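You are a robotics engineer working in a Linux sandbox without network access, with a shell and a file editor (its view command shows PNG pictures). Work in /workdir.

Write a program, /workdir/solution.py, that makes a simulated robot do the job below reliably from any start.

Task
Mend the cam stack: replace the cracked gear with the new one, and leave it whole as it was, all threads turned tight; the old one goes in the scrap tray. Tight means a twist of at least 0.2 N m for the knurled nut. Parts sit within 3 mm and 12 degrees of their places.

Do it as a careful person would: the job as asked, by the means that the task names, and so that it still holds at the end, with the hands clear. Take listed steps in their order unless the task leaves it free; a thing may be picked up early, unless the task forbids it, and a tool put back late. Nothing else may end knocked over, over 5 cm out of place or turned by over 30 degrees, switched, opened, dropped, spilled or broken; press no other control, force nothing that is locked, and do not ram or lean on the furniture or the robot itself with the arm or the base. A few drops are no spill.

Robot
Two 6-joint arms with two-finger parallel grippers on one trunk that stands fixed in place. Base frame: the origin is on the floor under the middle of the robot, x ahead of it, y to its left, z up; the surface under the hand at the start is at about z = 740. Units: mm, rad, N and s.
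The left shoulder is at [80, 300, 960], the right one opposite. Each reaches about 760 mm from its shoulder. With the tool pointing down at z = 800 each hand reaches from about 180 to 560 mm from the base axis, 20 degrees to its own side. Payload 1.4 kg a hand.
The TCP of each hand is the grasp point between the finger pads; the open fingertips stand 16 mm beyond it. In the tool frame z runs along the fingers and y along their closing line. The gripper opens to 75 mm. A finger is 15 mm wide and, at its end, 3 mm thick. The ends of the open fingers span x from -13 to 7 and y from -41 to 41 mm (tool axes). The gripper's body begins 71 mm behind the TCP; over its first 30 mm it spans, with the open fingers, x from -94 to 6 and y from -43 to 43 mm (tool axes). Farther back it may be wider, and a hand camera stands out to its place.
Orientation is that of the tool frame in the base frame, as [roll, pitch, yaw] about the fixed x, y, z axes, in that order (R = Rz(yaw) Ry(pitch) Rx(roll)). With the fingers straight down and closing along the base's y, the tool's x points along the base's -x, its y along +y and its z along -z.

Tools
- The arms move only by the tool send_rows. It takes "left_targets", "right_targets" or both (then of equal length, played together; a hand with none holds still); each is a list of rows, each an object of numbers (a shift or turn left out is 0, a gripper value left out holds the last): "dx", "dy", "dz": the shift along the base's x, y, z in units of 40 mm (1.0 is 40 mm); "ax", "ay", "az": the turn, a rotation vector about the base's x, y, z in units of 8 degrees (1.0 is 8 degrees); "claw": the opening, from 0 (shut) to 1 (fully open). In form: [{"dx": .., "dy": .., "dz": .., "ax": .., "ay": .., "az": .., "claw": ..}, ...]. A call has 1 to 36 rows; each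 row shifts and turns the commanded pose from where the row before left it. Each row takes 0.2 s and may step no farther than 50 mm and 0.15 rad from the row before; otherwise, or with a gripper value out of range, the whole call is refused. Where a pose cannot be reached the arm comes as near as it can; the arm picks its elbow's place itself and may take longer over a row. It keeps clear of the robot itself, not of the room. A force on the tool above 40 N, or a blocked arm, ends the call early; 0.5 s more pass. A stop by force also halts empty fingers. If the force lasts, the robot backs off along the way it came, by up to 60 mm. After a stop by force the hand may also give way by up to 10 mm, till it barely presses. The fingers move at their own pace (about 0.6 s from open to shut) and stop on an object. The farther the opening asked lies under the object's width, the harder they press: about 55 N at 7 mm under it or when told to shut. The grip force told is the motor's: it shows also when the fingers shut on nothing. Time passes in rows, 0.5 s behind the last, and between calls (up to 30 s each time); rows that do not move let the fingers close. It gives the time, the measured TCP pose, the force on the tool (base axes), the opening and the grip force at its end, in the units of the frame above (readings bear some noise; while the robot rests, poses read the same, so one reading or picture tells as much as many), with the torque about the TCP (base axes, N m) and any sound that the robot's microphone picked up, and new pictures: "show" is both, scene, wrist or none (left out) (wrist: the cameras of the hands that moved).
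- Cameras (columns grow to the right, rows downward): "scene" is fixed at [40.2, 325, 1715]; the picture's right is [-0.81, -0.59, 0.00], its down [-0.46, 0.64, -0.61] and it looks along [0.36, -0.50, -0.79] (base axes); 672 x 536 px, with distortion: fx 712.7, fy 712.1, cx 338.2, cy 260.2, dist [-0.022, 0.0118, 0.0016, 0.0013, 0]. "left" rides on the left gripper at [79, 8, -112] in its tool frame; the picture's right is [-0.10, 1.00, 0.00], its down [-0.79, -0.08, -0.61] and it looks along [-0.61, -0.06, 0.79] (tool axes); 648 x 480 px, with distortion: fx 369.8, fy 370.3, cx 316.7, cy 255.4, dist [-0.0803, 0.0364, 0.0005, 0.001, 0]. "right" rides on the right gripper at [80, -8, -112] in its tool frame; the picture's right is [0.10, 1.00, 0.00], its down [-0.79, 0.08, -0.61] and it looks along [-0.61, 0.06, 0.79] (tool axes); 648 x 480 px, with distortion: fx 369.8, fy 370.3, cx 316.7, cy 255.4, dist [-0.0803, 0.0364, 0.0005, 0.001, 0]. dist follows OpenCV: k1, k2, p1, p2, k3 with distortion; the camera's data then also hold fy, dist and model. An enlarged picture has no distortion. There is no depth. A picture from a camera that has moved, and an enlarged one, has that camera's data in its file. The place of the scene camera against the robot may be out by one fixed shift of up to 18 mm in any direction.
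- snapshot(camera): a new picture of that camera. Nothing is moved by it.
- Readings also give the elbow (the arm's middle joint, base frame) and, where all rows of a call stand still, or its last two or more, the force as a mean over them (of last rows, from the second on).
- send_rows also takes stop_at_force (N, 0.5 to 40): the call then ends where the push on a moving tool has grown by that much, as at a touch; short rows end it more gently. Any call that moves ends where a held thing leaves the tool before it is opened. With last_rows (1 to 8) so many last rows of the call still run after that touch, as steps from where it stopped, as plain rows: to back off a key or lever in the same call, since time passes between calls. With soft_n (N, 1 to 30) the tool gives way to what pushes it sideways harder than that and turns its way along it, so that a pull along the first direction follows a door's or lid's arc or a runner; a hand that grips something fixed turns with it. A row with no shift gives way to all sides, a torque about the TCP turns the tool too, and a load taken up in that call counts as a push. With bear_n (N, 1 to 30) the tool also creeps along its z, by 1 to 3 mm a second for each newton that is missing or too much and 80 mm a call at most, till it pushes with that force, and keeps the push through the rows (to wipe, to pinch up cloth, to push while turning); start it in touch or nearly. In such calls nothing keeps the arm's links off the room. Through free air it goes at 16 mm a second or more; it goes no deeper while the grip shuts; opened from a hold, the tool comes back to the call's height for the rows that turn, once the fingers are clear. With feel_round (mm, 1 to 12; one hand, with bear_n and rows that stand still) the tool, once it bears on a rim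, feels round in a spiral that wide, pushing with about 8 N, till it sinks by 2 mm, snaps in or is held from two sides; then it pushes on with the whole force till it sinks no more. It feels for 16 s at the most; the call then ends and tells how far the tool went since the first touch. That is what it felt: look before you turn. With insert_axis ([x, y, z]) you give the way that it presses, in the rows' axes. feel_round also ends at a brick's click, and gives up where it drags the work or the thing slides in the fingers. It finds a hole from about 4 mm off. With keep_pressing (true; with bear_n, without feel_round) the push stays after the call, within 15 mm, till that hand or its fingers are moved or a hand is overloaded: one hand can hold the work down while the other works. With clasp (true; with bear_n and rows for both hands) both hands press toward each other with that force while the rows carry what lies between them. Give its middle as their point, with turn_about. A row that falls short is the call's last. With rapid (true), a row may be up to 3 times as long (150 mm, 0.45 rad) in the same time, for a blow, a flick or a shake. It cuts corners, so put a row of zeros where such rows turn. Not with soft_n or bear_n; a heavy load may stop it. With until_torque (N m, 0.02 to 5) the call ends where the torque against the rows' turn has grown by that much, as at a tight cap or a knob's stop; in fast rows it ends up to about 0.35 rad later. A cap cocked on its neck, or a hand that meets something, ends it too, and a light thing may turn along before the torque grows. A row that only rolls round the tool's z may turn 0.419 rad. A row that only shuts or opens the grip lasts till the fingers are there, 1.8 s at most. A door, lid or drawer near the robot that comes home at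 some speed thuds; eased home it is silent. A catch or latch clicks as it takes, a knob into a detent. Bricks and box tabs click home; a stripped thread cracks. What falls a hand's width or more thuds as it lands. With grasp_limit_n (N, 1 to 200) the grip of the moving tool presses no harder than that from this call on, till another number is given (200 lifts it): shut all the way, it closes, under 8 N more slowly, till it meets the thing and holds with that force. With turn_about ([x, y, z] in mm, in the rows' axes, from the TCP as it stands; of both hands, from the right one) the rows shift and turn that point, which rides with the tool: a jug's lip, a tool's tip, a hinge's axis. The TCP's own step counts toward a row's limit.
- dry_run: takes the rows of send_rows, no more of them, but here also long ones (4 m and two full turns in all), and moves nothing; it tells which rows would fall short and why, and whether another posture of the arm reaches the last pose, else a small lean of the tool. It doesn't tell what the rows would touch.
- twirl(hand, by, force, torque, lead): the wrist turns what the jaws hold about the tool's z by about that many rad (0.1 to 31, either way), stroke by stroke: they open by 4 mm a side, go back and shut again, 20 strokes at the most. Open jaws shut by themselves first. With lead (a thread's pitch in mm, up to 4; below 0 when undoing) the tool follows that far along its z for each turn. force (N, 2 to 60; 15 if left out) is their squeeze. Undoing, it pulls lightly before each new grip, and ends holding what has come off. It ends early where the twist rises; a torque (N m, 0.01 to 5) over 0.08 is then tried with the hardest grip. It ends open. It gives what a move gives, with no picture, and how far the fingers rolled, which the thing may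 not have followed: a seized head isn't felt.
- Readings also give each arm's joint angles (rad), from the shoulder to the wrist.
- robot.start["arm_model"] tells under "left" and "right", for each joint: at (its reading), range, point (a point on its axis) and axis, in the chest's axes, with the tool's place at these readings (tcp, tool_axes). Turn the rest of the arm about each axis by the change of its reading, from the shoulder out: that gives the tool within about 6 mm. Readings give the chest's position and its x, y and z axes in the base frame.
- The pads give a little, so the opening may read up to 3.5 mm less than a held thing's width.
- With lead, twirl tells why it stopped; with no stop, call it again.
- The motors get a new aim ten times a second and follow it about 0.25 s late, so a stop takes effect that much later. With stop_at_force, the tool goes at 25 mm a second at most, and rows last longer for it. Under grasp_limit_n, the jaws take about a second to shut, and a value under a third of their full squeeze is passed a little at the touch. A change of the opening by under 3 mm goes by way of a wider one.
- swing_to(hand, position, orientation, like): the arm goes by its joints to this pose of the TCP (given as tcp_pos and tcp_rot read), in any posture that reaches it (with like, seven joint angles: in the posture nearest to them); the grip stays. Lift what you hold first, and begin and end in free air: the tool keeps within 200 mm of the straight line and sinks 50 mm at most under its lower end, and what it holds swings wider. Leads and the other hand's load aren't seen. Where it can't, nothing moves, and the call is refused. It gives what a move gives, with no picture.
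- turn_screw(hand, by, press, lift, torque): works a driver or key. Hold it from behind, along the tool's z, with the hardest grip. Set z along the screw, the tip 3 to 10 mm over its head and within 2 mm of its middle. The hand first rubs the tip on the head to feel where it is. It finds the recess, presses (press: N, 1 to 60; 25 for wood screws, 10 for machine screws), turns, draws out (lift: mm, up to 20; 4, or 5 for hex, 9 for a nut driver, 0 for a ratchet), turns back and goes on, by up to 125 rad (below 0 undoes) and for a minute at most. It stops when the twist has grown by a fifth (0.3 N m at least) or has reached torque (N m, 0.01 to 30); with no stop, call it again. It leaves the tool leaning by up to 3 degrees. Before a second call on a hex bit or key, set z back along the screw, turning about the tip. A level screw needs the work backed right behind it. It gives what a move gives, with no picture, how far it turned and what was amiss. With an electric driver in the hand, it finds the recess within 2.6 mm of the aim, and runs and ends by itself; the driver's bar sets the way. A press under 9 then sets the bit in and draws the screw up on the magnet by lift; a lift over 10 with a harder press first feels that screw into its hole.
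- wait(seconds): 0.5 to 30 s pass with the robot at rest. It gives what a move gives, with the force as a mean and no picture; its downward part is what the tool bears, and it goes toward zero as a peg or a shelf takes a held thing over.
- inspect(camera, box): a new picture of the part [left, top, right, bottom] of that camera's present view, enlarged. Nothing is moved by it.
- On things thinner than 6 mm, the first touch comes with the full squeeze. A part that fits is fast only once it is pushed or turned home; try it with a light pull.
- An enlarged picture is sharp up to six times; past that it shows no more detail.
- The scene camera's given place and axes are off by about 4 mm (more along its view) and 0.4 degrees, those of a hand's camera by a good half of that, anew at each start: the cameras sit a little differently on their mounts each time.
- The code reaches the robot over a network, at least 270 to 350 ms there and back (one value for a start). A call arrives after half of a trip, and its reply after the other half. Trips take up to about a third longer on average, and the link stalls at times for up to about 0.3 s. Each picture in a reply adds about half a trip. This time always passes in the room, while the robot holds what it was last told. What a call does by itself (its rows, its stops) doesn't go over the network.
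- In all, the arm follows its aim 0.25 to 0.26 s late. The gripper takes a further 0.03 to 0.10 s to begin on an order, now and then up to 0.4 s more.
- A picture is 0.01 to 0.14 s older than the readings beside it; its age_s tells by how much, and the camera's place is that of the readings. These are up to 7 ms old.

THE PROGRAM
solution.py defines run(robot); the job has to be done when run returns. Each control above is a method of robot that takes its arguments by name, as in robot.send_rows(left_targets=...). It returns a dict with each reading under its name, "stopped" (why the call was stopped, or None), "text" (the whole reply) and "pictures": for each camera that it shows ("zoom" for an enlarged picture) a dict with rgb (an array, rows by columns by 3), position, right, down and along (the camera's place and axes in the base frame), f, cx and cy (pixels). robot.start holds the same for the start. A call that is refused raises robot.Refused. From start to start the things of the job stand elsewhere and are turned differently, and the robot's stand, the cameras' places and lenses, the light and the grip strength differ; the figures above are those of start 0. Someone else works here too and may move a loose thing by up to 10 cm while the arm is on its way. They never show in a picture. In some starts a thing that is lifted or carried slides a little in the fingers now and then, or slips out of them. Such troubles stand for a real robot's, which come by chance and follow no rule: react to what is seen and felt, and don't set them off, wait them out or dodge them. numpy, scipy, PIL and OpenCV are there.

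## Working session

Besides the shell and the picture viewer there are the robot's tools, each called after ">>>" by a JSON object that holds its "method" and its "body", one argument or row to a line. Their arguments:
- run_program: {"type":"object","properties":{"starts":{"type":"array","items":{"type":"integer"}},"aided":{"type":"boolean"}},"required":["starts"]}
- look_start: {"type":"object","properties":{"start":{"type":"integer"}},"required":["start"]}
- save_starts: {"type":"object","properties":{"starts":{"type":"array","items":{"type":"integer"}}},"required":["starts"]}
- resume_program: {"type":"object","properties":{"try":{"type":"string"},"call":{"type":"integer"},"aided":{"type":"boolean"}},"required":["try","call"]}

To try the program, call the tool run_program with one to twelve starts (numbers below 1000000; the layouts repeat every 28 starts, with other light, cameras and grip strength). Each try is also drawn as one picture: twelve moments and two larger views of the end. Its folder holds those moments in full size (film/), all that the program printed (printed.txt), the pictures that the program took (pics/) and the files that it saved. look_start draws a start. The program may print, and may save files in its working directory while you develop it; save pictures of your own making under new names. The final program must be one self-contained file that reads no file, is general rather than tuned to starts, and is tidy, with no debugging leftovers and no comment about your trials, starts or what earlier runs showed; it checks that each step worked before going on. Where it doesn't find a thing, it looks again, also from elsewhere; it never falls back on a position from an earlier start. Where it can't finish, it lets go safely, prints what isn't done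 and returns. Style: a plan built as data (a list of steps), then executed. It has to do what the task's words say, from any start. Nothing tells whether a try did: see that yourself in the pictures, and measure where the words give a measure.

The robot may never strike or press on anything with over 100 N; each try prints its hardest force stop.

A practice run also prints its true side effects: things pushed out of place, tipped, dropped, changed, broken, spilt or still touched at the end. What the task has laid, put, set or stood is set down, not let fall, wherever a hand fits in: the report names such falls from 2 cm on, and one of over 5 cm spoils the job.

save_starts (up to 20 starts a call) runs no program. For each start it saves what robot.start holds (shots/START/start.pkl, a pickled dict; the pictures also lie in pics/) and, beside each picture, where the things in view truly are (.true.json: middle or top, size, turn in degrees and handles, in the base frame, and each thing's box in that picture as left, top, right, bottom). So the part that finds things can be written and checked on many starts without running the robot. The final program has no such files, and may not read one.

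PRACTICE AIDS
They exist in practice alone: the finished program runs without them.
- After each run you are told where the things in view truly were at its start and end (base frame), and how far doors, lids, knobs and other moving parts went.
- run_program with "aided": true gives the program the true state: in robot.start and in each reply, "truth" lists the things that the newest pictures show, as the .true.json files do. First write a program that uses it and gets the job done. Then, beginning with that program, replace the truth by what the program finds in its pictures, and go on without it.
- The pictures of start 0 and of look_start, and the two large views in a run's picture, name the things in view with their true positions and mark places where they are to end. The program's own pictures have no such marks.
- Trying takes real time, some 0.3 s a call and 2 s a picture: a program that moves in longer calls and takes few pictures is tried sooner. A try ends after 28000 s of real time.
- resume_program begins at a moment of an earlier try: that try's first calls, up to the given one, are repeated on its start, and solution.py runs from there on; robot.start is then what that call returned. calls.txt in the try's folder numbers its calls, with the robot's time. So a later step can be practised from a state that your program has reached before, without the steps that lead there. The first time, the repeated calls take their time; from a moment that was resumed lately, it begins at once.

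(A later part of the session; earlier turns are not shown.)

View /workdir/runs/014_start0/film.png

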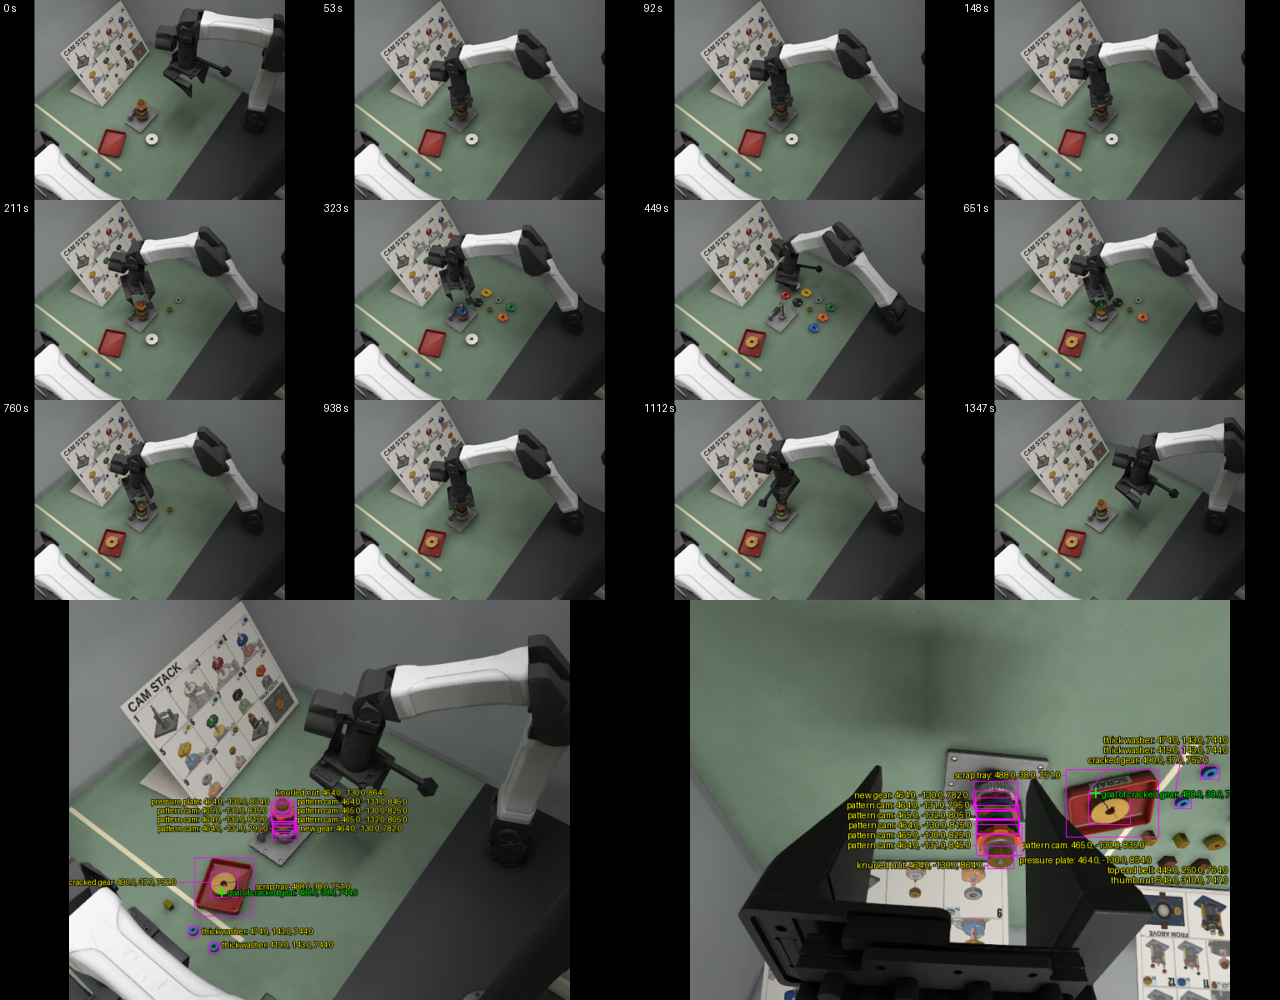

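```bash
cd /workdir && sed -n '/=== 21/,/=== 23/p' runs/014_start0/out.txt | grep -av "learn\| look" | cut -c1-230
```

```text
=== 21 put the nut on  call 284 t 762 wall 1101
  285 t765 send n7 claw 41  -> tip [ -65.9 -110.5  885. ] h -35.4 lean 9.7 lead [-2.7  1.3  1.1] gap 41.0 F [ 2.  1. -0.] Mz 0.00 
  286 t767 send n6   -> tip [ -68.  -109.2  788.5] h -34.9 lean 10.4 lead [-4.3  1.6 -3.5] gap 41.0 F [0. 0. 0.] Mz 0.01 
     knurled nut rest spot 0.84 n 383 share 0.92 [ -68.2 -108.9  755. ] [  0.1  -0.1 110.9] d [-0.   0.1  0. ] TRUE off [-0.2  0.1  0.5] yaw -162 tilt 0
  288 t770 send n7   -> tip [ -70.  -109.2  745.3] h -34.9 lean 9.7 lead [-3.2  2.5 -2.2] gap 41.0 F [-0.  0.  0.] Mz -0.02 
  289 t771 send n2   -> tip [ -68.6 -109.2  746. ] h -35.1 lean 9.7 lead [-0.4  2.8 -0.6] gap 41.0 F [-2. -1.  0.] Mz 0.03 
  290 t773 send n2 claw 0 {'grasp_limit_n': 35} -> tip [ -67.9 -109.7  746.2] h -35.3 lean 9.9 lead [-1.   2.9 -0.8] gap 24.3 F [-1. -0. -0.] Mz 0.03 
     knurled nut rest spot 0.64 n 268 share 0.91 [ -68.7 -109.   755. ] [  0.2  -0.1 110.6] d [-0.5 -0.1 -0. ] TRUE off [-0.7 -0.  -0.5] yaw -162 tilt 0
  292 t776 send n10   -> tip [  1.9  -3.8 889.2] h -35.4 lean 10.7 lead [-0.1  1.4 -0.9] gap 24.2 F [1. 0. 0.] Mz 0.02 
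  293 t777 send n2   -> tip [  1.6  -2.  888.2] h -34.9 lean 10.0 lead [-1.1  3.2 -0.7] gap 24.2 F [1. 1. 1.] Mz -0.02 
     knurled nut held spot 0.69 n 278 share 0.90 [  0.8  -1.2 895.9] [  0.4  -0.5 112.1] d [-0.1  0.1 -0.6] TRUE off [-0.2 -0.1 -0.6] yaw -162 tilt 0
     pressure plate thr spot 0.80 n 152 share 0.74 [  0.   -0.2 858. ] [-0.  -0.   0.2] d [ 0.  -0.2  0. ] TRUE off [ 0.  -0.2  0. ] yaw -12 tilt 0
  295 t779 send n2   -> tip [  0.3  -1.6 882.3] h -34.9 lean 10.3 lead [-0.3  3.4  3.1] gap 24.2 F [ 2.  1. -0.] Mz 0.04 
  296 t780 send n2   -> tip [  1.   -1.6 882.7] h -34.9 lean 10.5 lead [0.2 4.4 4.6] gap 24.2 F [ 1. -0. -0.] Mz 0.00 
  297 t782 send n2   -> tip [  2.3   0.2 886. ] h -35.2 lean 10.8 lead [-0.4  3.5  4.4] gap 24.2 F [ 1.  1. -0.] Mz 0.03 
  298 t783 send n2   -> tip [  2.3  -0.7 884.2] h -34.9 lean 11.0 lead [-1.9  2.   0.4] gap 24.2 F [ 0.  0. -0.] Mz 0.02 
     knurled nut held spot 0.71 n 280 share 0.91 [  1.4  -0.  892.2] [ -0.5   0.1 112.3] d [-0. -0. -0.] TRUE off [-0.5 -0.  -0.3] yaw -162 tilt 1
     pressure plate thr spot 0.80 n 160 share 0.82 [  0.   -0.2 858.1] [0.  0.  0.1] d [ 0.  -0.2  0.1] TRUE off [ 0.  -0.2  0.1] yaw -12 tilt 0
  300 t785 send n2   -> tip [ -0.1  -0.8 883.5] h -35.1 lean 10.7 lead [-0.5  2.5  0.4] gap 24.2 F [-2. -1. -1.] Mz -0.01 
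  301 t786 send n2   -> tip [  1.4  -1.3 883.9] h -35.0 lean 11.0 lead [-0.6  2.2  0.4] gap 24.2 F [-2. -0. -0.] Mz 0.01 
     knurled nut held spot 0.72 n 281 share 0.91 [  0.4  -0.5 891.8] [ -0.1   0.3 112.1] d [ 0.  0. -0.] TRUE off [-0.6  0.5 -0.7] yaw -162 tilt 1
     pressure plate thr spot 0.80 n 153 share 0.80 [ -0.   -0.2 858. ] [ 0.   0.  -0.1] d [-0.  -0.2  0. ] TRUE off [-0.  -0.1  0. ] yaw -12 tilt 0
  303 t788 send n4   -> tip [  1.    0.2 874.7] h -34.8 lean 10.7 lead [-2.   2.3 -2.5] gap 24.2 F [ 1. -1. -0.] Mz -0.01 
  304 t789 send n2   -> tip [  0.8  -0.  871.3] h -34.9 lean 10.6 lead [-1.4  1.6 -3. ] gap 24.2 F [0. 0. 1.] Mz 0.03 
  305 t791 send n2 claw 41  -> tip [  0.1  -0.5 870.3] h -35.1 lean 10.6 lead [-0.6  1.9 -2.1] gap 41.3 F [0. 1. 1.] Mz -0.03 
  306 t792 send n4   -> tip [  2.4   0.1 885.2] h -35.0 lean 10.8 lead [-1.3  1.6  4. ] gap 41.3 F [ 0.  0. -1.] Mz 0.02 
     knurled nut climb spot 0.72 n 364 share 0.88 [  0.    0.  879.1] [0.5 0.3 4.4] d [ 0.   0.  -0.9] TRUE off [-0.   0.1 -0.4] yaw 90 tilt 0
=== 22 tighten the nut  call 307 t 792 wall 1139
  308 t799 send n26 claw 41  -> tip [  2.1  -3.5 889.2] h 134.3 lean 8.1 lead [-2.5  4.4  1.9] gap 41.3 F [ 0. -0. -0.] Mz -0.02 
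  309 t800 send n2   -> tip [  2.5  -2.5 891.5] h 134.9 lean 7.9 lead [-3.4  4.7  2. ] gap 41.3 F [4. 2. 1.] Mz -0.02 
     knurled nut climb spot 0.76 n 401 share 0.94 [  0.1   0.2 878.7] [-0.5 -0.6  4.2] d [ 0.1  0.2 -0.4] TRUE off [ 0.2  0.1 -0.8] yaw 90 tilt 0
  311 t803 send n5   -> tip [ -2.7   2.3 870.1] h 135.4 lean 8.1 lead [-2.8  2.4 -5.2] gap 41.3 F [1. 1. 0.] Mz 0.01 
  312 t804 send n2   -> tip [ -0.5  -0.1 869.4] h 134.8 lean 7.9 lead [-0.8  1.3 -2.3] gap 41.3 F [-1. -1. -1.] Mz 0.01 
  313 t806 send n2 claw 0 {'grasp_limit_n': 12} -> tip [ -0.2  -0.2 868.3] h 134.7 lean 8.0 lead [-1.1  1.4 -1.1] gap 25.1 F [-3.  0.  1.] Mz -0.02 
  314 t810 send n13  {'rapid': True} -> tip [  0.5  -0.4 866.4] h -89.7 lean 7.8 lead [-0.7 -0.2 -2.5] gap 25.1 F [1. 1. 2.] Mz 0.04 
  315 t813 send n13 claw 41 {'rapid': True} -> tip [  4.3  -1.5 869.9] h 134.4 lean 8.2 lead [-4.4  1.8  2. ] gap 41.0 F [1. 1. 0.] Mz -0.04 
     knurled nut climb spot 0.79 n 388 share 0.92 [  0.2   0.2 878.1] [-0.7 -0.6 14.4] d [0.2 0.2 0.1] TRUE off [ 0.3  0.1 -0.4] yaw -36 tilt 0
  317 t815 send n2   -> tip [ -0.3  -1.7 869. ] h 134.8 lean 8.0 lead [-2.4  3.2  2.1] gap 41.0 F [ 1.  1. -0.] Mz 0.00 
  318 t816 send n2   -> tip [ -0.6   0.2 868.9] h 135.0 lean 8.1 lead [-1.4  3.2  0.3] gap 41.0 F [ 0. -0.  1.] Mz 0.00 
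  319 t818 send n2 claw 0 {'grasp_limit_n': 12} -> tip [ -0.9  -0.1 869.7] h 135.1 lean 8.0 lead [-1.1  3.5 -0.5] gap 24.9 F [-2. -1.  0.] Mz 0.00 
  320 t822 send n13  {'rapid': True} -> tip [ -0.2  -1.4 868.4] h -89.3 lean 8.7 lead [-1.5  3.8 -2.4] gap 24.9 F [1. 0. 1.] Mz 0.02 
  321 t826 send n13 claw 41 {'rapid': True} -> tip [  3.   -2.6 869.9] h 134.6 lean 8.3 lead [-3.1  2.8  1.4] gap 41.3 F [-1.  1.  0.] Mz -0.01 
     knurled nut climb spot 0.78 n 395 share 0.93 [  0.1   0.2 877.1] [-0.6 -0.8  6.1] d [ 0.1  0.2 -0.2] TRUE off [ 0.3  0.1 -1.4] yaw -180 tilt 0
  323 t827 send n2   -> tip [  0.6  -1.  868.5] h 134.8 lean 7.9 lead [-2.2  3.5  1. ] gap 41.3 F [6. 2. 1.] Mz 0.01 
  324 t830 send n2 claw 0 {'grasp_limit_n': 12} -> tip [  0.4  -1.  868.3] h 134.7 lean 7.9 lead [-2.1  3.9  1.2] gap 24.8 F [ 0. -0.  0.] Mz 0.04 
  325 t833 send n13  {'rapid': True} -> tip [  0.4   0.  866.5] h -89.2 lean 8.2 lead [-1.8  2.1 -2.1] gap 24.8 F [-0.  1.  1.] Mz 0.06 
  326 t837 send n13 claw 41 {'rapid': True} -> tip [  2.5  -2.8 869.5] h 134.4 lean 8.2 lead [-2.6  3.   0.8] gap 40.9 F [3. 1. 0.] Mz -0.04 
     knurled nut climb spot 0.80 n 381 share 0.92 [  0.1   0.2 876.2] [-0.7 -0.6 16.1] d [ 0.1  0.2 -0.1] TRUE off [ 0.2  0.1 -1.3] yaw 54 tilt 0
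  328 t838 send n2   -> tip [  1.7  -0.5 867.4] h 134.8 lean 8.1 lead [-2.5  3.2  1.1] gap 40.9 F [ 2.  1. -0.] Mz 0.02 
  329 t840 send n2   -> tip [ -0.6  -0.7 867. ] h 135.0 lean 8.1 lead [-3.7  3.1  1.2] gap 40.9 F [1. 0. 1.] Mz -0.05 
  330 t842 send n2 claw 0 {'grasp_limit_n': 12} -> tip [ -1.1  -0.2 867. ] h 135.4 lean 7.9 lead [-3.1  2.6  1.2] gap 24.9 F [ 2.  0. -1.] Mz 0.04 
  331 t846 send n13  {'rapid': True} -> tip [  0.1  -1.3 865.9] h -88.9 lean 8.4 lead [-1.4  3.8 -2.4] gap 24.9 F [1. 0. 1.] Mz 0.05 
  332 t849 send n13 claw 41 {'rapid': True} -> tip [  4.4  -2.2 868.3] h 134.4 lean 8.2 lead [-4.5  2.4  1.1] gap 41.0 F [0. 1. 0.] Mz -0.04 
     knurled nut climb spot 0.78 n 379 share 0.91 [  0.1   0.1 875.6] [-0.7 -0.7  8.1] d [0.1 0.1 0.1] TRUE off [ 0.2  0.1 -0.9] yaw -90 tilt 0
  334 t851 send n2   -> tip [  1.   -2.1 865.8] h 134.6 lean 8.1 lead [-3.8  4.3  2. ] gap 41.0 F [0. 1. 1.] Mz 0.02 
  335 t852 send n2   -> tip [ -0.1  -0.2 866.8] h 135.0 lean 8.1 lead [-3.1  4.8  2.2] gap 41.0 F [1. 0. 0.] Mz 0.01 
  336 t854 send n2 claw 0 {'grasp_limit_n': 12} -> tip [ -0.4  -0.  868.9] h 135.2 lean 8.0 lead [-2.9  4.6 -0. ] gap 24.8 F [ 1. -0.  0.] Mz -0.01 
  337 t858 send n13  {'rapid': True} -> tip [  0.1  -1.2 867.6] h -89.1 lean 8.4 lead [-1.8  3.6 -2.2] gap 24.8 F [1. 0. 2.] Mz 0.07 
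  338 t862 send n13 claw 41 {'rapid': True} -> tip [  2.9  -2.5 868.3] h 134.5 lean 8.3 lead [-3.1  2.8  0.6] gap 41.0 F [2. 1. 0.] Mz -0.01 
     knurled nut climb spot 0.78 n 359 share 0.89 [  0.1   0.1 874.6] [-0.6 -0.5 17.8] d [ 0.1  0.1 -0.3] TRUE off [ 0.2  0.  -0.9] yaw 144 tilt 0
  340 t863 send n2   -> tip [  0.9  -0.5 864.9] h 134.9 lean 8.1 lead [-2.3  3.7  1.9] gap 41.0 F [ 3.  1. -0.] Mz 0.00 
  341 t866 send n2 claw 0 {'grasp_limit_n': 12} -> tip [  0.6  -0.9 865. ] h 134.8 lean 7.8 lead [-1.9  4.   1.8] gap 25.0 F [2. 1. 0.] Mz -0.02 
  342 t869 send n13  {'rapid': True} -> tip [  0.6  -0.4 863.7] h -89.2 lean 8.2 lead [-1.4  2.1 -2.4] gap 25.0 F [1. 0. 1.] Mz 0.07 
  343 t873 send n13 claw 41 {'rapid': True} -> tip [  3.8  -2.5 867.3] h 134.4 lean 8.3 lead [-4.   2.7  0.5] gap 41.0 F [-0.  0. -0.] Mz 0.01 
     knurled nut climb spot 0.76 n 364 share 0.88 [  0.    0.  873.6] [-0.5 -0.7  9.9] d [ 0.   0.  -0.3] TRUE off [ 0.1 -0.  -1.9] yaw -0 tilt 0
  345 t875 send n2   -> tip [ -0.1  -0.2 864.5] h 134.9 lean 7.9 lead [-3.2  3.6  0.5] gap 41.0 F [4. 2. 1.] Mz -0.07 
  346 t876 send n2 claw 0 {'grasp_limit_n': 28} -> tip [ -0.4   0.1 864.8] h 135.0 lean 7.8 lead [-2.8  3.3  0.2] gap 24.3 F [ 1. -0. -1.] Mz 0.01 
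  347 t883 send n30  {'until_torque': 0.35} -> tip [  0.3  -1.  863.6] h -89.3 lean 8.2 lead [-1.1  2.4 -2.5] gap 24.7 F [2. 1. 2.] Mz -0.01 
  348 t887 send n13 claw 41 {'rapid': True} -> tip [  3.5  -2.1 865.9] h 134.4 lean 8.2 lead [-3.5  2.3  1. ] gap 40.9 F [-0.  0. -0.] Mz -0.04 
     knurled nut climb spot 0.76 n 343 share 0.84 [  0.2   0.2 873.1] [-0.5 -0.6  1.3] d [0.2 0.2 0.2] TRUE off [ 0.2  0.1 -1.4] yaw -144 tilt 0
  350 t889 send n2   -> tip [  0.5  -1.2 863.8] h 134.6 lean 8.0 lead [-2.5  3.4  1.3] gap 40.9 F [ 2. -0. -0.] Mz 0.01 
  351 t891 send n2 claw 0 {'grasp_limit_n': 28} -> tip [  0.1  -1.5 864. ] h 134.7 lean 8.0 lead [-2.2  3.8  1. ] gap 24.5 F [-1. -0. -0.] Mz -0.02 
  352 t898 send n30  {'until_torque': 0.35} -> tip [  0.2  -0.1 863. ] h -89.3 lean 8.2 lead [-1.6  2.7 -2.5] gap 24.5 F [1. 0. 0.] Mz 0.05 
  353 t901 send n13 claw 41 {'rapid': True} -> tip [  3.5  -2.1 864.9] h 134.4 lean 8.2 lead [-3.5  2.4  1.3] gap 40.5 F [2. 1. 1.] Mz -0.01 
     knurled nut climb spot 0.77 n 287 share 0.75 [  0.1   0.1 872.2] [-0.4 -0.7 -7.6] d [ 0.1  0.1 -0.1] TRUE off [ 0.2  0.  -1.3] yaw 72 tilt 0
  355 t903 send n2   -> tip [  1.   -1.6 863.9] h 134.9 lean 8.1 lead [-2.8  4.2  0.2] gap 40.5 F [3. 1. 0.] Mz 0.01 
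  356 t904 send n2   -> tip [ -0.5  -0.5 864. ] h 135.0 lean 7.9 lead [-2.3  4.5 -2.6] gap 40.5 F [-2. -1.  0.] Mz 0.01 
  357 t906 send n2 claw 0 {'grasp_limit_n': 28} -> tip [  0.3  -0.3 863.9] h 135.0 lean 7.8 lead [-3.1  4.3 -2.4] gap 24.9 F [2. 0. 1.] Mz 0.00 
  358 t913 send n30  {'until_torque': 0.35} -> tip [  0.3  -0.6 862.7] h -89.2 lean 8.4 lead [-1.7  2.7 -2.3] gap 24.9 F [-0. -0.  0.] Mz 0.05 
  359 t916 send n13 claw 41 {'rapid': True} -> tip [  3.3  -2.5 863.7] h 134.6 lean 8.5 lead [-3.5  2.8  1.4] gap 40.6 F [-0.  0. -0.] Mz -0.03 
     knurled nut climb spot 0.78 n 302 share 0.89 [  0.1   0.1 871.4] [-0.4 -0.5  1.6] d [ 0.1  0.1 -0. ] TRUE off [ 0.2  0.  -1.1] yaw -54 tilt 0
  361 t918 send n2   -> tip [  0.8  -2.  861.7] h 134.7 lean 7.9 lead [-2.6  4.4  1.8] gap 40.6 F [2. 1. 0.] Mz 0.00 
  362 t919 send n2   -> tip [  0.5   0.8 864.6] h 135.0 lean 8.0 lead [-2.9  3.9 -2.3] gap 40.6 F [-2. -0. -1.] Mz 0.00 
  363 t921 send n2 claw 0 {'grasp_limit_n': 28} -> tip [ -0.7   0.2 863.2] h 135.1 lean 8.1 lead [-1.8  4.6 -0.7] gap 24.3 F [-3. -2.  0.] Mz -0.03 
  364 t931 send n30  {'until_torque': 0.35} -> tip [  0.7  -2.6 862.3] h -87.8 lean 8.8 lead [-2.1  4.5 -2.9] gap 24.3 F [ 0. -0.  2.] Mz 0.24 
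  365 t935 send n13 claw 41 {'rapid': True} -> tip [  3.2  -3.8 863.7] h 134.6 lean 8.5 lead [-3.3  4.2  0.9] gap 41.7 F [ 1.  1. -0.] Mz -0.04 
     knurled nut climb spot 0.79 n 310 share 0.91 [  0.    0.  871.1] [-0.1 -0.5  7.9] d [0.  0.  0.4] TRUE off [ 0.1  0.  -1.4] yaw 18 tilt 0
  367 t936 send n2   -> tip [  1.5  -1.6 861.1] h 134.4 lean 8.1 lead [-3.1  5.1  1.9] gap 41.7 F [ 2. -0.  0.] Mz 0.04 
  368 t938 send n2   -> tip [ -0.    1.5 863.7] h 135.3 lean 7.8 lead [-2.3  3.9  0.5] gap 41.7 F [-0. -0. -2.] Mz 0.02 
  369 t940 send n2 claw 0 {'grasp_limit_n': 28} -> tip [ -0.4   0.5 863.7] h 135.5 lean 7.6 lead [-1.9  4.8  0.5] gap 24.7 F [1. 0. 1.] Mz 0.01 
  370 t951 send n31  {'until_torque': 0.35} -> tip [  0.5  -1.2 862.9] h -87.4 lean 8.6 lead [-1.7  2.9 -2.7] gap 24.6 F [ 1. -1.  1.] Mz 0.25 
  371 t955 send n13 claw 41 {'rapid': True} -> tip [  4.3  -3.  863.1] h 134.7 lean 8.5 lead [-4.5  3.4  1.2] gap 41.6 F [6. 2. 0.] Mz -0.02 
     knurled nut climb spot 0.78 n 307 share 0.90 [  0.    0.  871.1] [-0.2 -0.5  8. ] d [0.  0.  0.7] TRUE off [ 0.1  0.  -1.4] yaw 18 tilt 0
  373 t957 send n2   -> tip [  1.3  -1.5 862. ] h 134.6 lean 7.7 lead [-3.5  4.2  1.6] gap 41.6 F [ 2.  0. -0.] Mz -0.03 
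  374 t958 send n2   -> tip [ -0.3   1.2 863.1] h 135.3 lean 8.1 lead [-3.2  4.1 -1.4] gap 41.6 F [-6. -3. -1.] Mz 0.02 
  375 t960 send n2 claw 0 {'grasp_limit_n': 28} -> tip [ -1.8   0.9 862.7] h 135.2 lean 8.1 lead [-1.8  4.3 -0.8] gap 24.6 F [-2. -2.  0.] Mz 0.01 
  376 t972 send n31  {'until_torque': 0.35} -> tip [  0.4  -3.7 861.9] h -87.7 lean 9.0 lead [-1.3  5.4 -2.9] gap 24.7 F [ 0. -2.  3.] Mz 0.23 
  377 t976 send n13 claw 41 {'rapid': True} -> tip [  3.7  -3.3 862.6] h 134.4 lean 8.3 lead [-3.7  3.6  1.8] gap 41.5 F [-4. -1.  0.] Mz -0.03 
     knurled nut climb spot 0.79 n 307 share 0.90 [  0.1   0.1 871. ] [-0.3 -0.4  7.9] d [0.1 0.1 0.7] TRUE off [ 0.1  0.  -1.5] yaw 18 tilt 0
  379 t978 send n2   -> tip [  1.7  -1.3 861.4] h 134.8 lean 8.0 lead [-3.8  3.9  2.2] gap 41.5 F [ 2. -1. -0.] Mz -0.03 
  380 t979 send n2   -> tip [  0.1   0.5 864. ] h 135.0 lean 8.0 lead [-3.   3.9  2.7] gap 41.5 F [ 1.  1. -0.] Mz 0.00 
  381 t981 send n2 claw 0 {'grasp_limit_n': 28} -> tip [ -1.    0.3 864. ] h 134.9 lean 7.8 lead [-1.8  4.   2.7] gap 24.7 F [-0.  0. -0.] Mz 0.05 
  382 t993 send n30  {'until_torque': 0.35} -> tip [  0.7  -3.5 863.4] h -87.9 lean 9.0 lead [-1.8  5.  -3. ] gap 24.3 F [1. 1. 0.] Mz 0.25 
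  383 t996 send n13 claw 41 {'rapid': True} -> tip [  4.   -1.4 862.2] h 134.3 lean 8.4 lead [-4.1  1.7  2.1] gap 41.4 F [1. 0. 0.] Mz 0.00 
     knurled nut climb spot 0.78 n 302 share 0.88 [  0.1   0.1 871.2] [-0.3 -0.4  8.1] d [0.1 0.1 0.9] TRUE off [ 0.2  0.1 -1.3] yaw 18 tilt 0
  385 t998 send n2   -> tip [  0.7  -2.3 861.5] h 135.2 lean 8.0 lead [-2.9  4.   3. ] gap 41.4 F [1. 1. 1.] Mz 0.00 
  386 t999 send n2   -> tip [ -0.3   0.7 863.1] h 134.9 lean 7.7 lead [-2.6  3.1 -0.2] gap 41.4 F [-2. -1. -0.] Mz -0.02 
  387 t1001 send n2 claw 0 {'grasp_limit_n': 28} -> tip [ -0.6   0.1 863.6] h 134.8 lean 7.7 lead [-2.3  3.7 -0.4] gap 24.3 F [-0. -1.  0.] Mz 0.00 
  388 t1013 send n30  {'until_torque': 0.35} -> tip [  0.1  -0.6 862.4] h -87.3 lean 8.4 lead [-1.5  3.1 -2.6] gap 24.5 F [ 0. -1.  1.] Mz 0.28 
  389 t1016 send n13 claw 41 {'rapid': True} -> tip [  3.8  -2.2 862.2] h 134.7 lean 8.4 lead [-3.9  2.5  2.3] gap 41.4 F [ 2.  1. -0.] Mz -0.01 
     knurled nut climb spot 0.79 n 299 share 0.88 [  0.1   0.1 871. ] [-0.2 -0.5  8. ] d [0.1 0.1 0.6] TRUE off [ 0.1  0.  -1.5] yaw 18 tilt 0
  391 t1018 send n2   -> tip [ -0.1  -1.8 862.3] h 134.8 lean 8.1 lead [-2.5  3.9  1.9] gap 41.4 F [1. 0. 0.] Mz -0.03 
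  392 t1020 send n2   -> tip [ -1.3   1.1 862.3] h 135.0 lean 7.7 lead [-1.   2.7 -0.5] gap 41.4 F [-1. -1.  0.] Mz 0.01 
  393 t1022 send n2 claw 0 {'grasp_limit_n': 28} -> tip [ -1.1   0.5 863.3] h 134.7 lean 7.6 lead [-1.2  3.3 -1.5] gap 24.7 F [-1. -0.  0.] Mz 0.01 
  394 t1033 send n30  {'until_torque': 0.35} -> tip [  0.2  -1.  862.5] h -88.0 lean 8.6 lead [-1.2  3.1 -2.7] gap 24.5 F [-2. -1.  1.] Mz 0.24 
  395 t1037 send n13 claw 41 {'rapid': True} -> tip [  3.3  -3.2 862.2] h 134.8 lean 8.5 lead [-3.4  3.5  2.1] gap 40.2 F [-4. -2. -1.] Mz -0.05 
     knurled nut climb spot 0.79 n 299 share 0.89 [  0.    0.  871.1] [-0.2 -0.4  8.1] d [0.  0.  0.8] TRUE off [ 0.1 -0.  -1.4] yaw 18 tilt 0
  397 t1038 send n2   -> tip [  1.4  -0.1 862. ] h 134.7 lean 7.8 lead [-2.5  2.7  2. ] gap 40.2 F [ 2.  0. -0.] Mz 0.03 
  398 t1040 send n2 claw 0 {'grasp_limit_n': 28} -> tip [  0.8  -0.7 862.7] h 134.5 lean 7.7 lead [-1.9  3.5  1.3] gap 24.4 F [ 0. -1. -0.] Mz 0.02 
  399 t1052 send n30  {'until_torque': 0.35} -> tip [  0.3  -1.3 861.2] h -88.0 lean 8.5 lead [-1.5  3.  -2.1] gap 24.5 F [-0. -2.  1.] Mz 0.16 
  400 t1056 send n13 claw 41 {'rapid': True} -> tip [  3.   -1.9 862.4] h 134.7 lean 8.5 lead [-3.1  2.2  1.9] gap 40.8 F [1. 1. 0.] Mz -0.01 
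     knurled nut climb spot 0.76 n 293 share 0.87 [  0.1   0.1 870.8] [-0.4 -0.5  8. ] d [0.1 0.1 0.5] TRUE off [ 0.2  0.  -1.7] yaw 90 tilt 0
  402 t1058 send n2   -> tip [  1.2  -1.  862. ] h 134.9 lean 8.2 lead [-2.9  2.8  1.7] gap 40.8 F [ 2. -0.  1.] Mz 0.01 
  403 t1059 send n2   -> tip [ -0.    0.3 862.2] h 135.0 lean 7.9 lead [-2.7  2.6 -0.8] gap 40.8 F [-0. -1. -0.] Mz 0.01 
  404 t1061 send n2 claw 0 {'grasp_limit_n': 28} -> tip [ -0.6  -0.4 861.2] h 135.0 lean 7.6 lead [-2.1  3.2  0.4] gap 24.4 F [-1. -1. -0.] Mz 0.04 
  405 t1071 send n30  {'until_torque': 0.35} -> tip [  0.5  -1.6 860.1] h -87.7 lean 8.8 lead [-1.6  3.5 -2.6] gap 24.4 F [-0. -0.  2.] Mz 0.21 
  406 t1075 send n13 claw 41 {'rapid': True} -> tip [  2.9  -1.8 861.3] h 134.7 lean 8.3 lead [-2.9  1.9  2.7] gap 41.4 F [ 1.  0. -0.] Mz -0.05 
     knurled nut climb spot 0.76 n 312 share 0.91 [  0.1   0.1 870.7] [-0.3 -0.6  5. ] d [0.1 0.1 0.7] TRUE off [ 0.2  0.  -1.8] yaw 108 tilt 0
  408 t1077 send n2   -> tip [  1.8  -0.  861.3] h 134.8 lean 8.0 lead [-3.2  1.6  3.1] gap 41.4 F [1. 0. 1.] Mz 0.01 
  409 t1078 send n2   -> tip [  0.1   0.1 862.7] h 135.1 lean 8.0 lead [-3.2  1.7  3.6] gap 41.4 F [2. 0. 1.] Mz -0.03 
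  410 t1080 send n2 claw 0 {'grasp_limit_n': 28} -> tip [ -0.6  -0.3 864.3] h 135.3 lean 7.9 lead [-2.5  2.   2. ] gap 24.5 F [ 1. -0.  0.] Mz 0.05 
  411 t1091 send n30  {'until_torque': 0.35} -> tip [  0.4  -1.5 863.1] h -87.6 lean 8.6 lead [-1.7  3.9 -2.3] gap 24.5 F [1. 0. 1.] Mz 0.18 
  412 t1095 send n13 claw 41 {'rapid': True} -> tip [  2.4  -1.6 860.7] h 134.8 lean 8.4 lead [-2.3  1.5  3.3] gap 40.5 F [-3.  0. -1.] Mz 0.01 
     knurled nut climb spot 0.75 n 310 share 0.91 [  0.1   0.1 870.7] [-0.3 -0.5  3.6] d [0.1 0.1 0.7] TRUE off [ 0.1  0.  -1.8] yaw 126 tilt 0
  414 t1097 send n2   -> tip [  2.6  -0.6 861.6] h 134.6 lean 8.0 lead [-3.5  2.5  3. ] gap 40.5 F [1. 0. 0.] Mz 0.01 
  415 t1098 send n2   -> tip [ -1.7  -0.4 861.5] h 135.3 lean 8.0 lead [-3.3  2.2  3.3] gap 40.5 F [-3. -1. -1.] Mz 0.00 
  416 t1100 send n2 claw 0 {'grasp_limit_n': 28} -> tip [ -1.6   0.1 862. ] h 135.6 lean 8.0 lead [-3.5  1.7  2.7] gap 24.5 F [-1. -1. -0.] Mz 0.02 
  417 t1112 send n31  {'until_torque': 0.35} -> tip [  0.5  -1.3 860.6] h -87.8 lean 8.5 lead [-1.7  3.4 -2.3] gap 24.5 F [1. 0. 2.] Mz 0.15 
  418 t1115 send n13 claw 41 {'rapid': True} -> tip [  3.2  -1.7 861.4] h 134.7 lean 8.2 lead [-3.   1.8  2.5] gap 40.5 F [1. 0. 1.] Mz -0.01 
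     knurled nut climb spot 0.75 n 308 share 0.90 [ -0.   -0.  870.4] [-0.3 -0.5  1.9] d [-0.  -0.   0.5] TRUE off [ 0.1 -0.1 -2.1] yaw 144 tilt 0
  420 t1117 send n2   -> tip [  2.7  -0.2 861.3] h 134.8 lean 8.0 lead [-3.  3.  3.] gap 40.5 F [ 1.  0. -0.] Mz 0.00 
  421 t1118 send n2   -> tip [ -1.3  -0.5 861.3] h 135.0 lean 8.0 lead [-3.3  2.7  3.1] gap 40.5 F [-2.  0. -1.] Mz -0.04 
  422 t1120 send n2 claw 0 {'grasp_limit_n': 28} -> tip [ -1.2   1.2 861.4] h 135.3 lean 7.9 lead [-3.4  0.9  2.9] gap 24.4 F [0. 0. 0.] Mz 0.02 
  423 t1132 send n30  {'until_torque': 0.35} -> tip [  0.3  -1.9 859.4] h -87.7 lean 8.5 lead [-1.7  3.2 -1.9] gap 24.3 F [1. 0. 1.] Mz 0.20 
  424 t1136 send n13 claw 41 {'rapid': True} -> tip [  3.8  -1.8 861. ] h 134.8 lean 8.2 lead [-3.7  1.8  2.8] gap 41.3 F [ 2.  1. -0.] Mz -0.01 
     knurled nut climb spot 0.75 n 307 share 0.90 [  0.    0.  870.4] [-0.3 -0.6  0.4] d [0.  0.  0.8] TRUE off [ 0.1 -0.  -1.1] yaw 162 tilt 0
  426 t1137 send n2   -> tip [  0.9  -1.4 860.4] h 134.6 lean 7.9 lead [-2.6  3.1  3.8] gap 41.3 F [ 2. -0.  0.] Mz 0.05 
  427 t1139 send n2   -> tip [  0.6   0.1 863.5] h 135.6 lean 8.0 lead [-3.   3.4 -0.3] gap 41.3 F [-2. -1. -1.] Mz 0.01 
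  428 t1141 send n2 claw 0 {'grasp_limit_n': 28} -> tip [ -0.1   0.4 863.6] h 135.5 lean 8.0 lead [-2.3  3.  -0.4] gap 24.5 F [4. 1. 1.] Mz 0.05 
  429 t1152 send n30  {'until_torque': 0.35} -> tip [  0.1  -1.7 861.9] h -88.1 lean 8.7 lead [-1.4  3.6 -2. ] gap 24.5 F [ 1. -0.  2.] Mz 0.20 
  430 t1156 send n13 claw 41 {'rapid': True} -> tip [  2.8  -2.8 859.6] h 134.8 lean 8.3 lead [-2.8  3.1  4.2] gap 41.8 F [-3.  0. -1.] Mz 0.00 
     knurled nut climb spot 0.73 n 288 share 0.86 [  0.1   0.  870.4] [-0.5 -0.5 10.7] d [0.1 0.  0.7] TRUE off [ 0.1 -0.  -1.1] yaw 180 tilt 0
  432 t1158 send n2   -> tip [  1.2  -0.5 861.1] h 134.7 lean 7.9 lead [-2.4  2.7  4. ] gap 41.8 F [1. 1. 0.] Mz 0.00 
  433 t1160 send n2 claw 0 {'grasp_limit_n': 28} -> tip [  0.1  -0.9 862.4] h 134.7 lean 7.9 lead [-1.3  3.1  2.7] gap 24.6 F [ 2.  0. -0.] Mz 0.02 
  434 t1171 send n30  {'until_torque': 0.35} -> tip [  0.1  -1.5 860.3] h -88.0 lean 8.7 lead [-1.   3.3 -1.5] gap 24.6 F [-0. -1.  1.] Mz 0.20 
  435 t1174 send n13 claw 41 {'rapid': True} -> tip [  3.3  -1.9 860.9] h 134.8 lean 8.2 lead [-3.3  2.1  2.7] gap 41.4 F [4. 2. 0.] Mz 0.03 
     knurled nut climb spot 0.79 n 302 share 0.89 [  0.1   0.1 870.2] [-0.4 -0.4 10.7] d [0.1 0.1 0.6] TRUE off [ 0.1  0.  -1.2] yaw 180 tilt 0
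  437 t1176 send n2   -> tip [  1.5  -0.5 860.6] h 134.7 lean 7.9 lead [-2.7  2.2  3.6] gap 41.4 F [ 2. -0. -0.] Mz -0.01 
  438 t1177 send n2   -> tip [ -1.2  -0.9 860.7] h 135.4 lean 8.1 lead [-2.3  2.8  4.7] gap 41.4 F [ 0.  0. -1.] Mz -0.01 
  439 t1180 send n2 claw 0 {'grasp_limit_n': 28} -> tip [ -0.5  -0.3 862.2] h 135.4 lean 8.0 lead [-3.   2.2  3.2] gap 24.6 F [-0. -1. -0.] Mz 0.02 
  440 t1190 send n30  {'until_torque': 0.35} -> tip [  0.2  -1.4 860.6] h -88.0 lean 8.4 lead [-1.1  3.5 -1.8] gap 24.5 F [-1. -1.  1.] Mz 0.16 
  441 t1194 send n13 claw 41 {'rapid': True} -> tip [  2.2  -1.6 860.2] h 134.9 lean 8.4 lead [-2.2  1.7  3.3] gap 41.3 F [0. 1. 0.] Mz -0.05 
     knurled nut climb spot 0.77 n 305 share 0.89 [  0.1   0.  870.4] [-0.4 -0.6 10.6] d [0.1 0.  0.9] TRUE off [ 0.1  0.  -1.1] yaw 180 tilt 0
  443 t1196 send n2   -> tip [  1.2  -1.5 860.2] h 134.8 lean 8.0 lead [-1.7  2.9  4.4] gap 41.3 F [1. 0. 0.] Mz 0.00 
  444 t1197 send n2   -> tip [ -0.4   0.2 862.2] h 134.8 lean 7.7 lead [-1.2  2.6  1.3] gap 41.3 F [-2. -2. -0.] Mz 0.04 
  445 t1199 send n2 claw 0 {'grasp_limit_n': 28} -> tip [ -0.4  -0.3 860.4] h 134.9 lean 7.7 lead [-1.2  3.   3.6] gap 24.8 F [ 0. -0.  0.] Mz 0.03 
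  446 t1210 send n30  {'until_torque': 0.35} -> tip [  0.6   0.1 858.5] h -87.5 lean 8.2 lead [-1.7  2.  -1.9] gap 24.9 F [0. 1. 2.] Mz 0.22 
  447 t1214 send n13 claw 41 {'rapid': True} -> tip [  1.4  -2.6 859.1] h 134.8 lean 8.3 lead [-1.4  2.9  4.7] gap 40.7 F [-5. -1. -1.] Mz -0.03 
     knurled nut climb spot 0.78 n 302 share 0.89 [  0.1   0.  870.2] [-0.4 -0.5 10.8] d [0.1 0.  0.6] TRUE off [ 0.1  0.  -1.3] yaw 180 tilt 0
  449 t1216 send n2   -> tip [  2.6  -0.9 860.9] h 134.8 lean 8.0 lead [-1.9  3.   4.4] gap 40.7 F [ 3.  1. -0.] Mz 0.05 
  450 t1217 send n2   -> tip [  0.9   0.2 863.1] h 135.1 lean 7.8 lead [-2.3  2.9  2.5] gap 40.7 F [-4. -2. -0.] Mz 0.03 
  451 t1219 send n2 claw 0 {'grasp_limit_n': 28} -> tip [ -0.5   0.3 863.6] h 135.1 lean 7.8 lead [-0.9  2.7  2.1] gap 24.7 F [-3. -1.  0.] Mz 0.03 
  452 t1230 send n30  {'until_torque': 0.35} -> tip [  0.2  -1.4 862.2] h -88.1 lean 8.7 lead [-1.1  3.2 -2.1] gap 24.5 F [-0.  0.  1.] Mz 0.20 
  453 t1234 send n13 claw 41 {'rapid': True} -> tip [  3.5  -1.1 859.5] h 135.1 lean 8.4 lead [-3.5  1.4  4. ] gap 41.5 F [1. 0. 0.] Mz 0.02 
     knurled nut climb spot 0.77 n 297 share 0.87 [  0.    0.  870.3] [-0.4 -0.6 10.9] d [0.  0.  0.8] TRUE off [ 0.1  0.  -1.2] yaw 180 tilt 0
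  455 t1236 send n2   -> tip [ -0.9  -0.5 860.7] h 134.8 lean 8.0 lead [-2.1  1.2  4.4] gap 41.5 F [1. 0. 1.] Mz 0.01 
  456 t1237 send n2 claw 0 {'grasp_limit_n': 28} -> tip [ -0.4  -0.4 860.9] h 134.9 lean 7.9 lead [-2.6  1.2  4.2] gap 24.3 F [ 0.  1. -0.] Mz 0.03 
  457 t1249 send n30  {'until_torque': 0.35} -> tip [  0.2  -1.2 858.8] h -88.0 lean 8.7 lead [-1.3  2.9 -1.5] gap 24.3 F [ 1. -0.  2.] Mz 0.19 
  458 t1252 send n13 claw 41 {'rapid': True} -> tip [  1.7  -1.7 858.5] h 134.9 lean 8.3 lead [-1.4  1.2  5.1] gap 41.6 F [-0. -1. -0.] Mz -0.04 
     knurled nut climb spot 0.78 n 299 share 0.88 [  0.    0.  870.1] [-0.4 -0.6 10.7] d [0.  0.  0.6] TRUE off [ 0.1 -0.  -1.4] yaw 180 tilt 0
  460 t1254 send n2   -> tip [  0.9  -1.1 860. ] h 134.7 lean 8.0 lead [-2.7  1.6  6.1] gap 41.6 F [ 2.  1. -0.] Mz 0.03 
  461 t1255 send n2   -> tip [ -0.1   0.2 862. ] h 135.0 lean 7.9 lead [0.1 2.8 7.9] gap 41.6 F [-0. -1. -1.] Mz 0.00 
  462 t1257 send n2 claw 0 {'grasp_limit_n': 28} -> tip [ -1.    0.4 863.7] h 135.4 lean 7.7 lead [1.1 2.5 6.2] gap 24.4 F [-4. -2. -0.] Mz 0.05 
  463 t1268 send n30  {'until_torque': 0.35} -> tip [  0.7  -1.4 861.8] h -88.1 lean 8.7 lead [-1.3  3.  -1.6] gap 24.4 F [ 2. -1.  3.] Mz 0.21 
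  464 t1272 send n13 claw 41 {'rapid': True} -> tip [  2.9  -1.7 858.2] h 135.0 lean 8.3 lead [-2.9  1.7  5.2] gap 41.6 F [-2. -2.  1.] Mz -0.06 
     knurled nut climb spot 0.78 n 296 share 0.87 [  0.1   0.  870.3] [-0.4 -0.5 10.7] d [0.1 0.  0.9] TRUE off [ 0.1 -0.  -1.2] yaw 180 tilt 0
  466 t1274 send n2   -> tip [ -0.2  -1.6 859.6] h 134.8 lean 8.0 lead [-2.5  1.8  6.4] gap 41.6 F [2. 1. 1.] Mz -0.01 
  467 t1275 send n2   -> tip [ -0.1  -0.  862.9] h 134.9 lean 8.1 lead [-0.3  2.9  5.9] gap 41.6 F [-0. -1. -0.] Mz 0.02 
  468 t1277 send n2 claw 0 {'grasp_limit_n': 28} -> tip [ -0.2   0.1 864.7] h 134.8 lean 7.8 lead [-0.1  2.7  4.1] gap 24.7 F [2. 1. 0.] Mz 0.01 
  469 t1288 send n30  {'until_torque': 0.35} -> tip [  0.6  -0.7 862.9] h -87.8 lean 8.6 lead [-1.3  2.4 -1.5] gap 24.7 F [ 2. -0.  4.] Mz 0.20 
  470 t1291 send n13 claw 41 {'rapid': True} -> tip [  2.8  -2.3 857.7] h 134.9 lean 8.1 lead [-2.8  2.   5.9] gap 41.4 F [-4. -0. -2.] Mz -0.06 
     knurled nut climb spot 0.79 n 298 share 0.88 [  0.1   0.  870.1] [-0.3 -0.5 10.6] d [0.1 0.  0.6] TRUE off [ 0.1  0.  -1.4] yaw 180 tilt 0
  472 t1293 send n2   -> tip [  1.1  -1.5 861.6] h 135.0 lean 8.1 lead [-4.   2.2  4.8] gap 41.4 F [ 1.  1. -0.] Mz -0.02 
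  473 t1294 send n2   -> tip [ -0.1   1.4 862. ] h 135.1 lean 7.8 lead [-1.9  1.5  2. ] gap 41.4 F [-2. -1.  0.] Mz -0.01 
  474 t1296 send n2 claw 0 {'grasp_limit_n': 28} -> tip [ -1.2   0.8 861.8] h 134.9 lean 7.9 lead [-0.9  2.2  2.3] gap 24.8 F [-1. -2.  0.] Mz 0.03 
  475 t1306 send n30  {'until_torque': 0.35} -> tip [ -0.2  -1.1 859.2] h -88.0 lean 8.6 lead [-0.4  2.6 -1.1] gap 24.6 F [-4. -1.  0.] Mz 0.20 
  476 t1310 send n13 claw 41 {'rapid': True} -> tip [  1.9  -1.5 858.4] h 135.1 lean 8.4 lead [-1.6  0.9  5. ] gap 41.6 F [ 2.  0. -1.] Mz -0.02 
     knurled nut climb spot 0.75 n 299 share 0.88 [  0.1   0.  870.3] [-0.4 -0.5 10.7] d [0.1 0.  0.9] TRUE off [ 0.1  0.  -1.2] yaw 180 tilt 0
  478 t1312 send n2   -> tip [  0.6   0.1 861. ] h 134.8 lean 8.1 lead [-2.8  0.4  5.5] gap 41.6 F [ 3. -0. -1.] Mz 0.01 
  479 t1314 send n2 claw 0 {'grasp_limit_n': 28} -> tip [ -0.4  -0.5 861.2] h 134.9 lean 7.9 lead [-1.8  0.9  5.4] gap 24.7 F [ 4.  1. -0.] Mz 0.00 
  480 t1325 send n30  {'until_torque': 0.35} -> tip [ -0.2  -0.3 858.9] h -87.8 lean 8.6 lead [-0.6  2.  -1.2] gap 24.4 F [-4. -2.  0.] Mz 0.24 
  481 t1329 send n13 claw 41 {'rapid': True} -> tip [  0.7  -1.6 858.7] h 135.0 lean 8.5 lead [-0.7  1.4  4.8] gap 41.6 F [ 0. -0. -0.] Mz -0.03 
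     knurled nut climb spot 0.80 n 313 share 0.92 [  0.    0.  870.2] [-0.4 -0.5 10.8] d [0.  0.  0.7] TRUE off [ 0.1 -0.  -1.3] yaw 180 tilt 0
  483 t1331 send n2   -> tip [  0.1  -0.6 859.7] h 134.9 lean 8.1 lead [-1.1  1.3  6.1] gap 41.6 F [2. 1. 1.] Mz 0.04 
  484 t1333 send n2 claw 0 {'grasp_limit_n': 28} -> tip [ -0.4  -0.6 859.9] h 135.0 lean 8.1 lead [-0.5  1.3  5.9] gap 24.8 F [-4. -2. -0.] Mz 0.02 
  485 t1342 send n30  {'until_torque': 0.35} -> tip [ -0.7   1.2 859.1] h -50.4 lean 8.7 lead [0. 0. 0.] gap 24.8 F [1. 0. 0.] Mz -0.02 stopped in row 25 (right hand): the torque grew by the amount asked; the commanded pose is now
=== 23 clear the hand  call 485 t 1342 wall 2486
```

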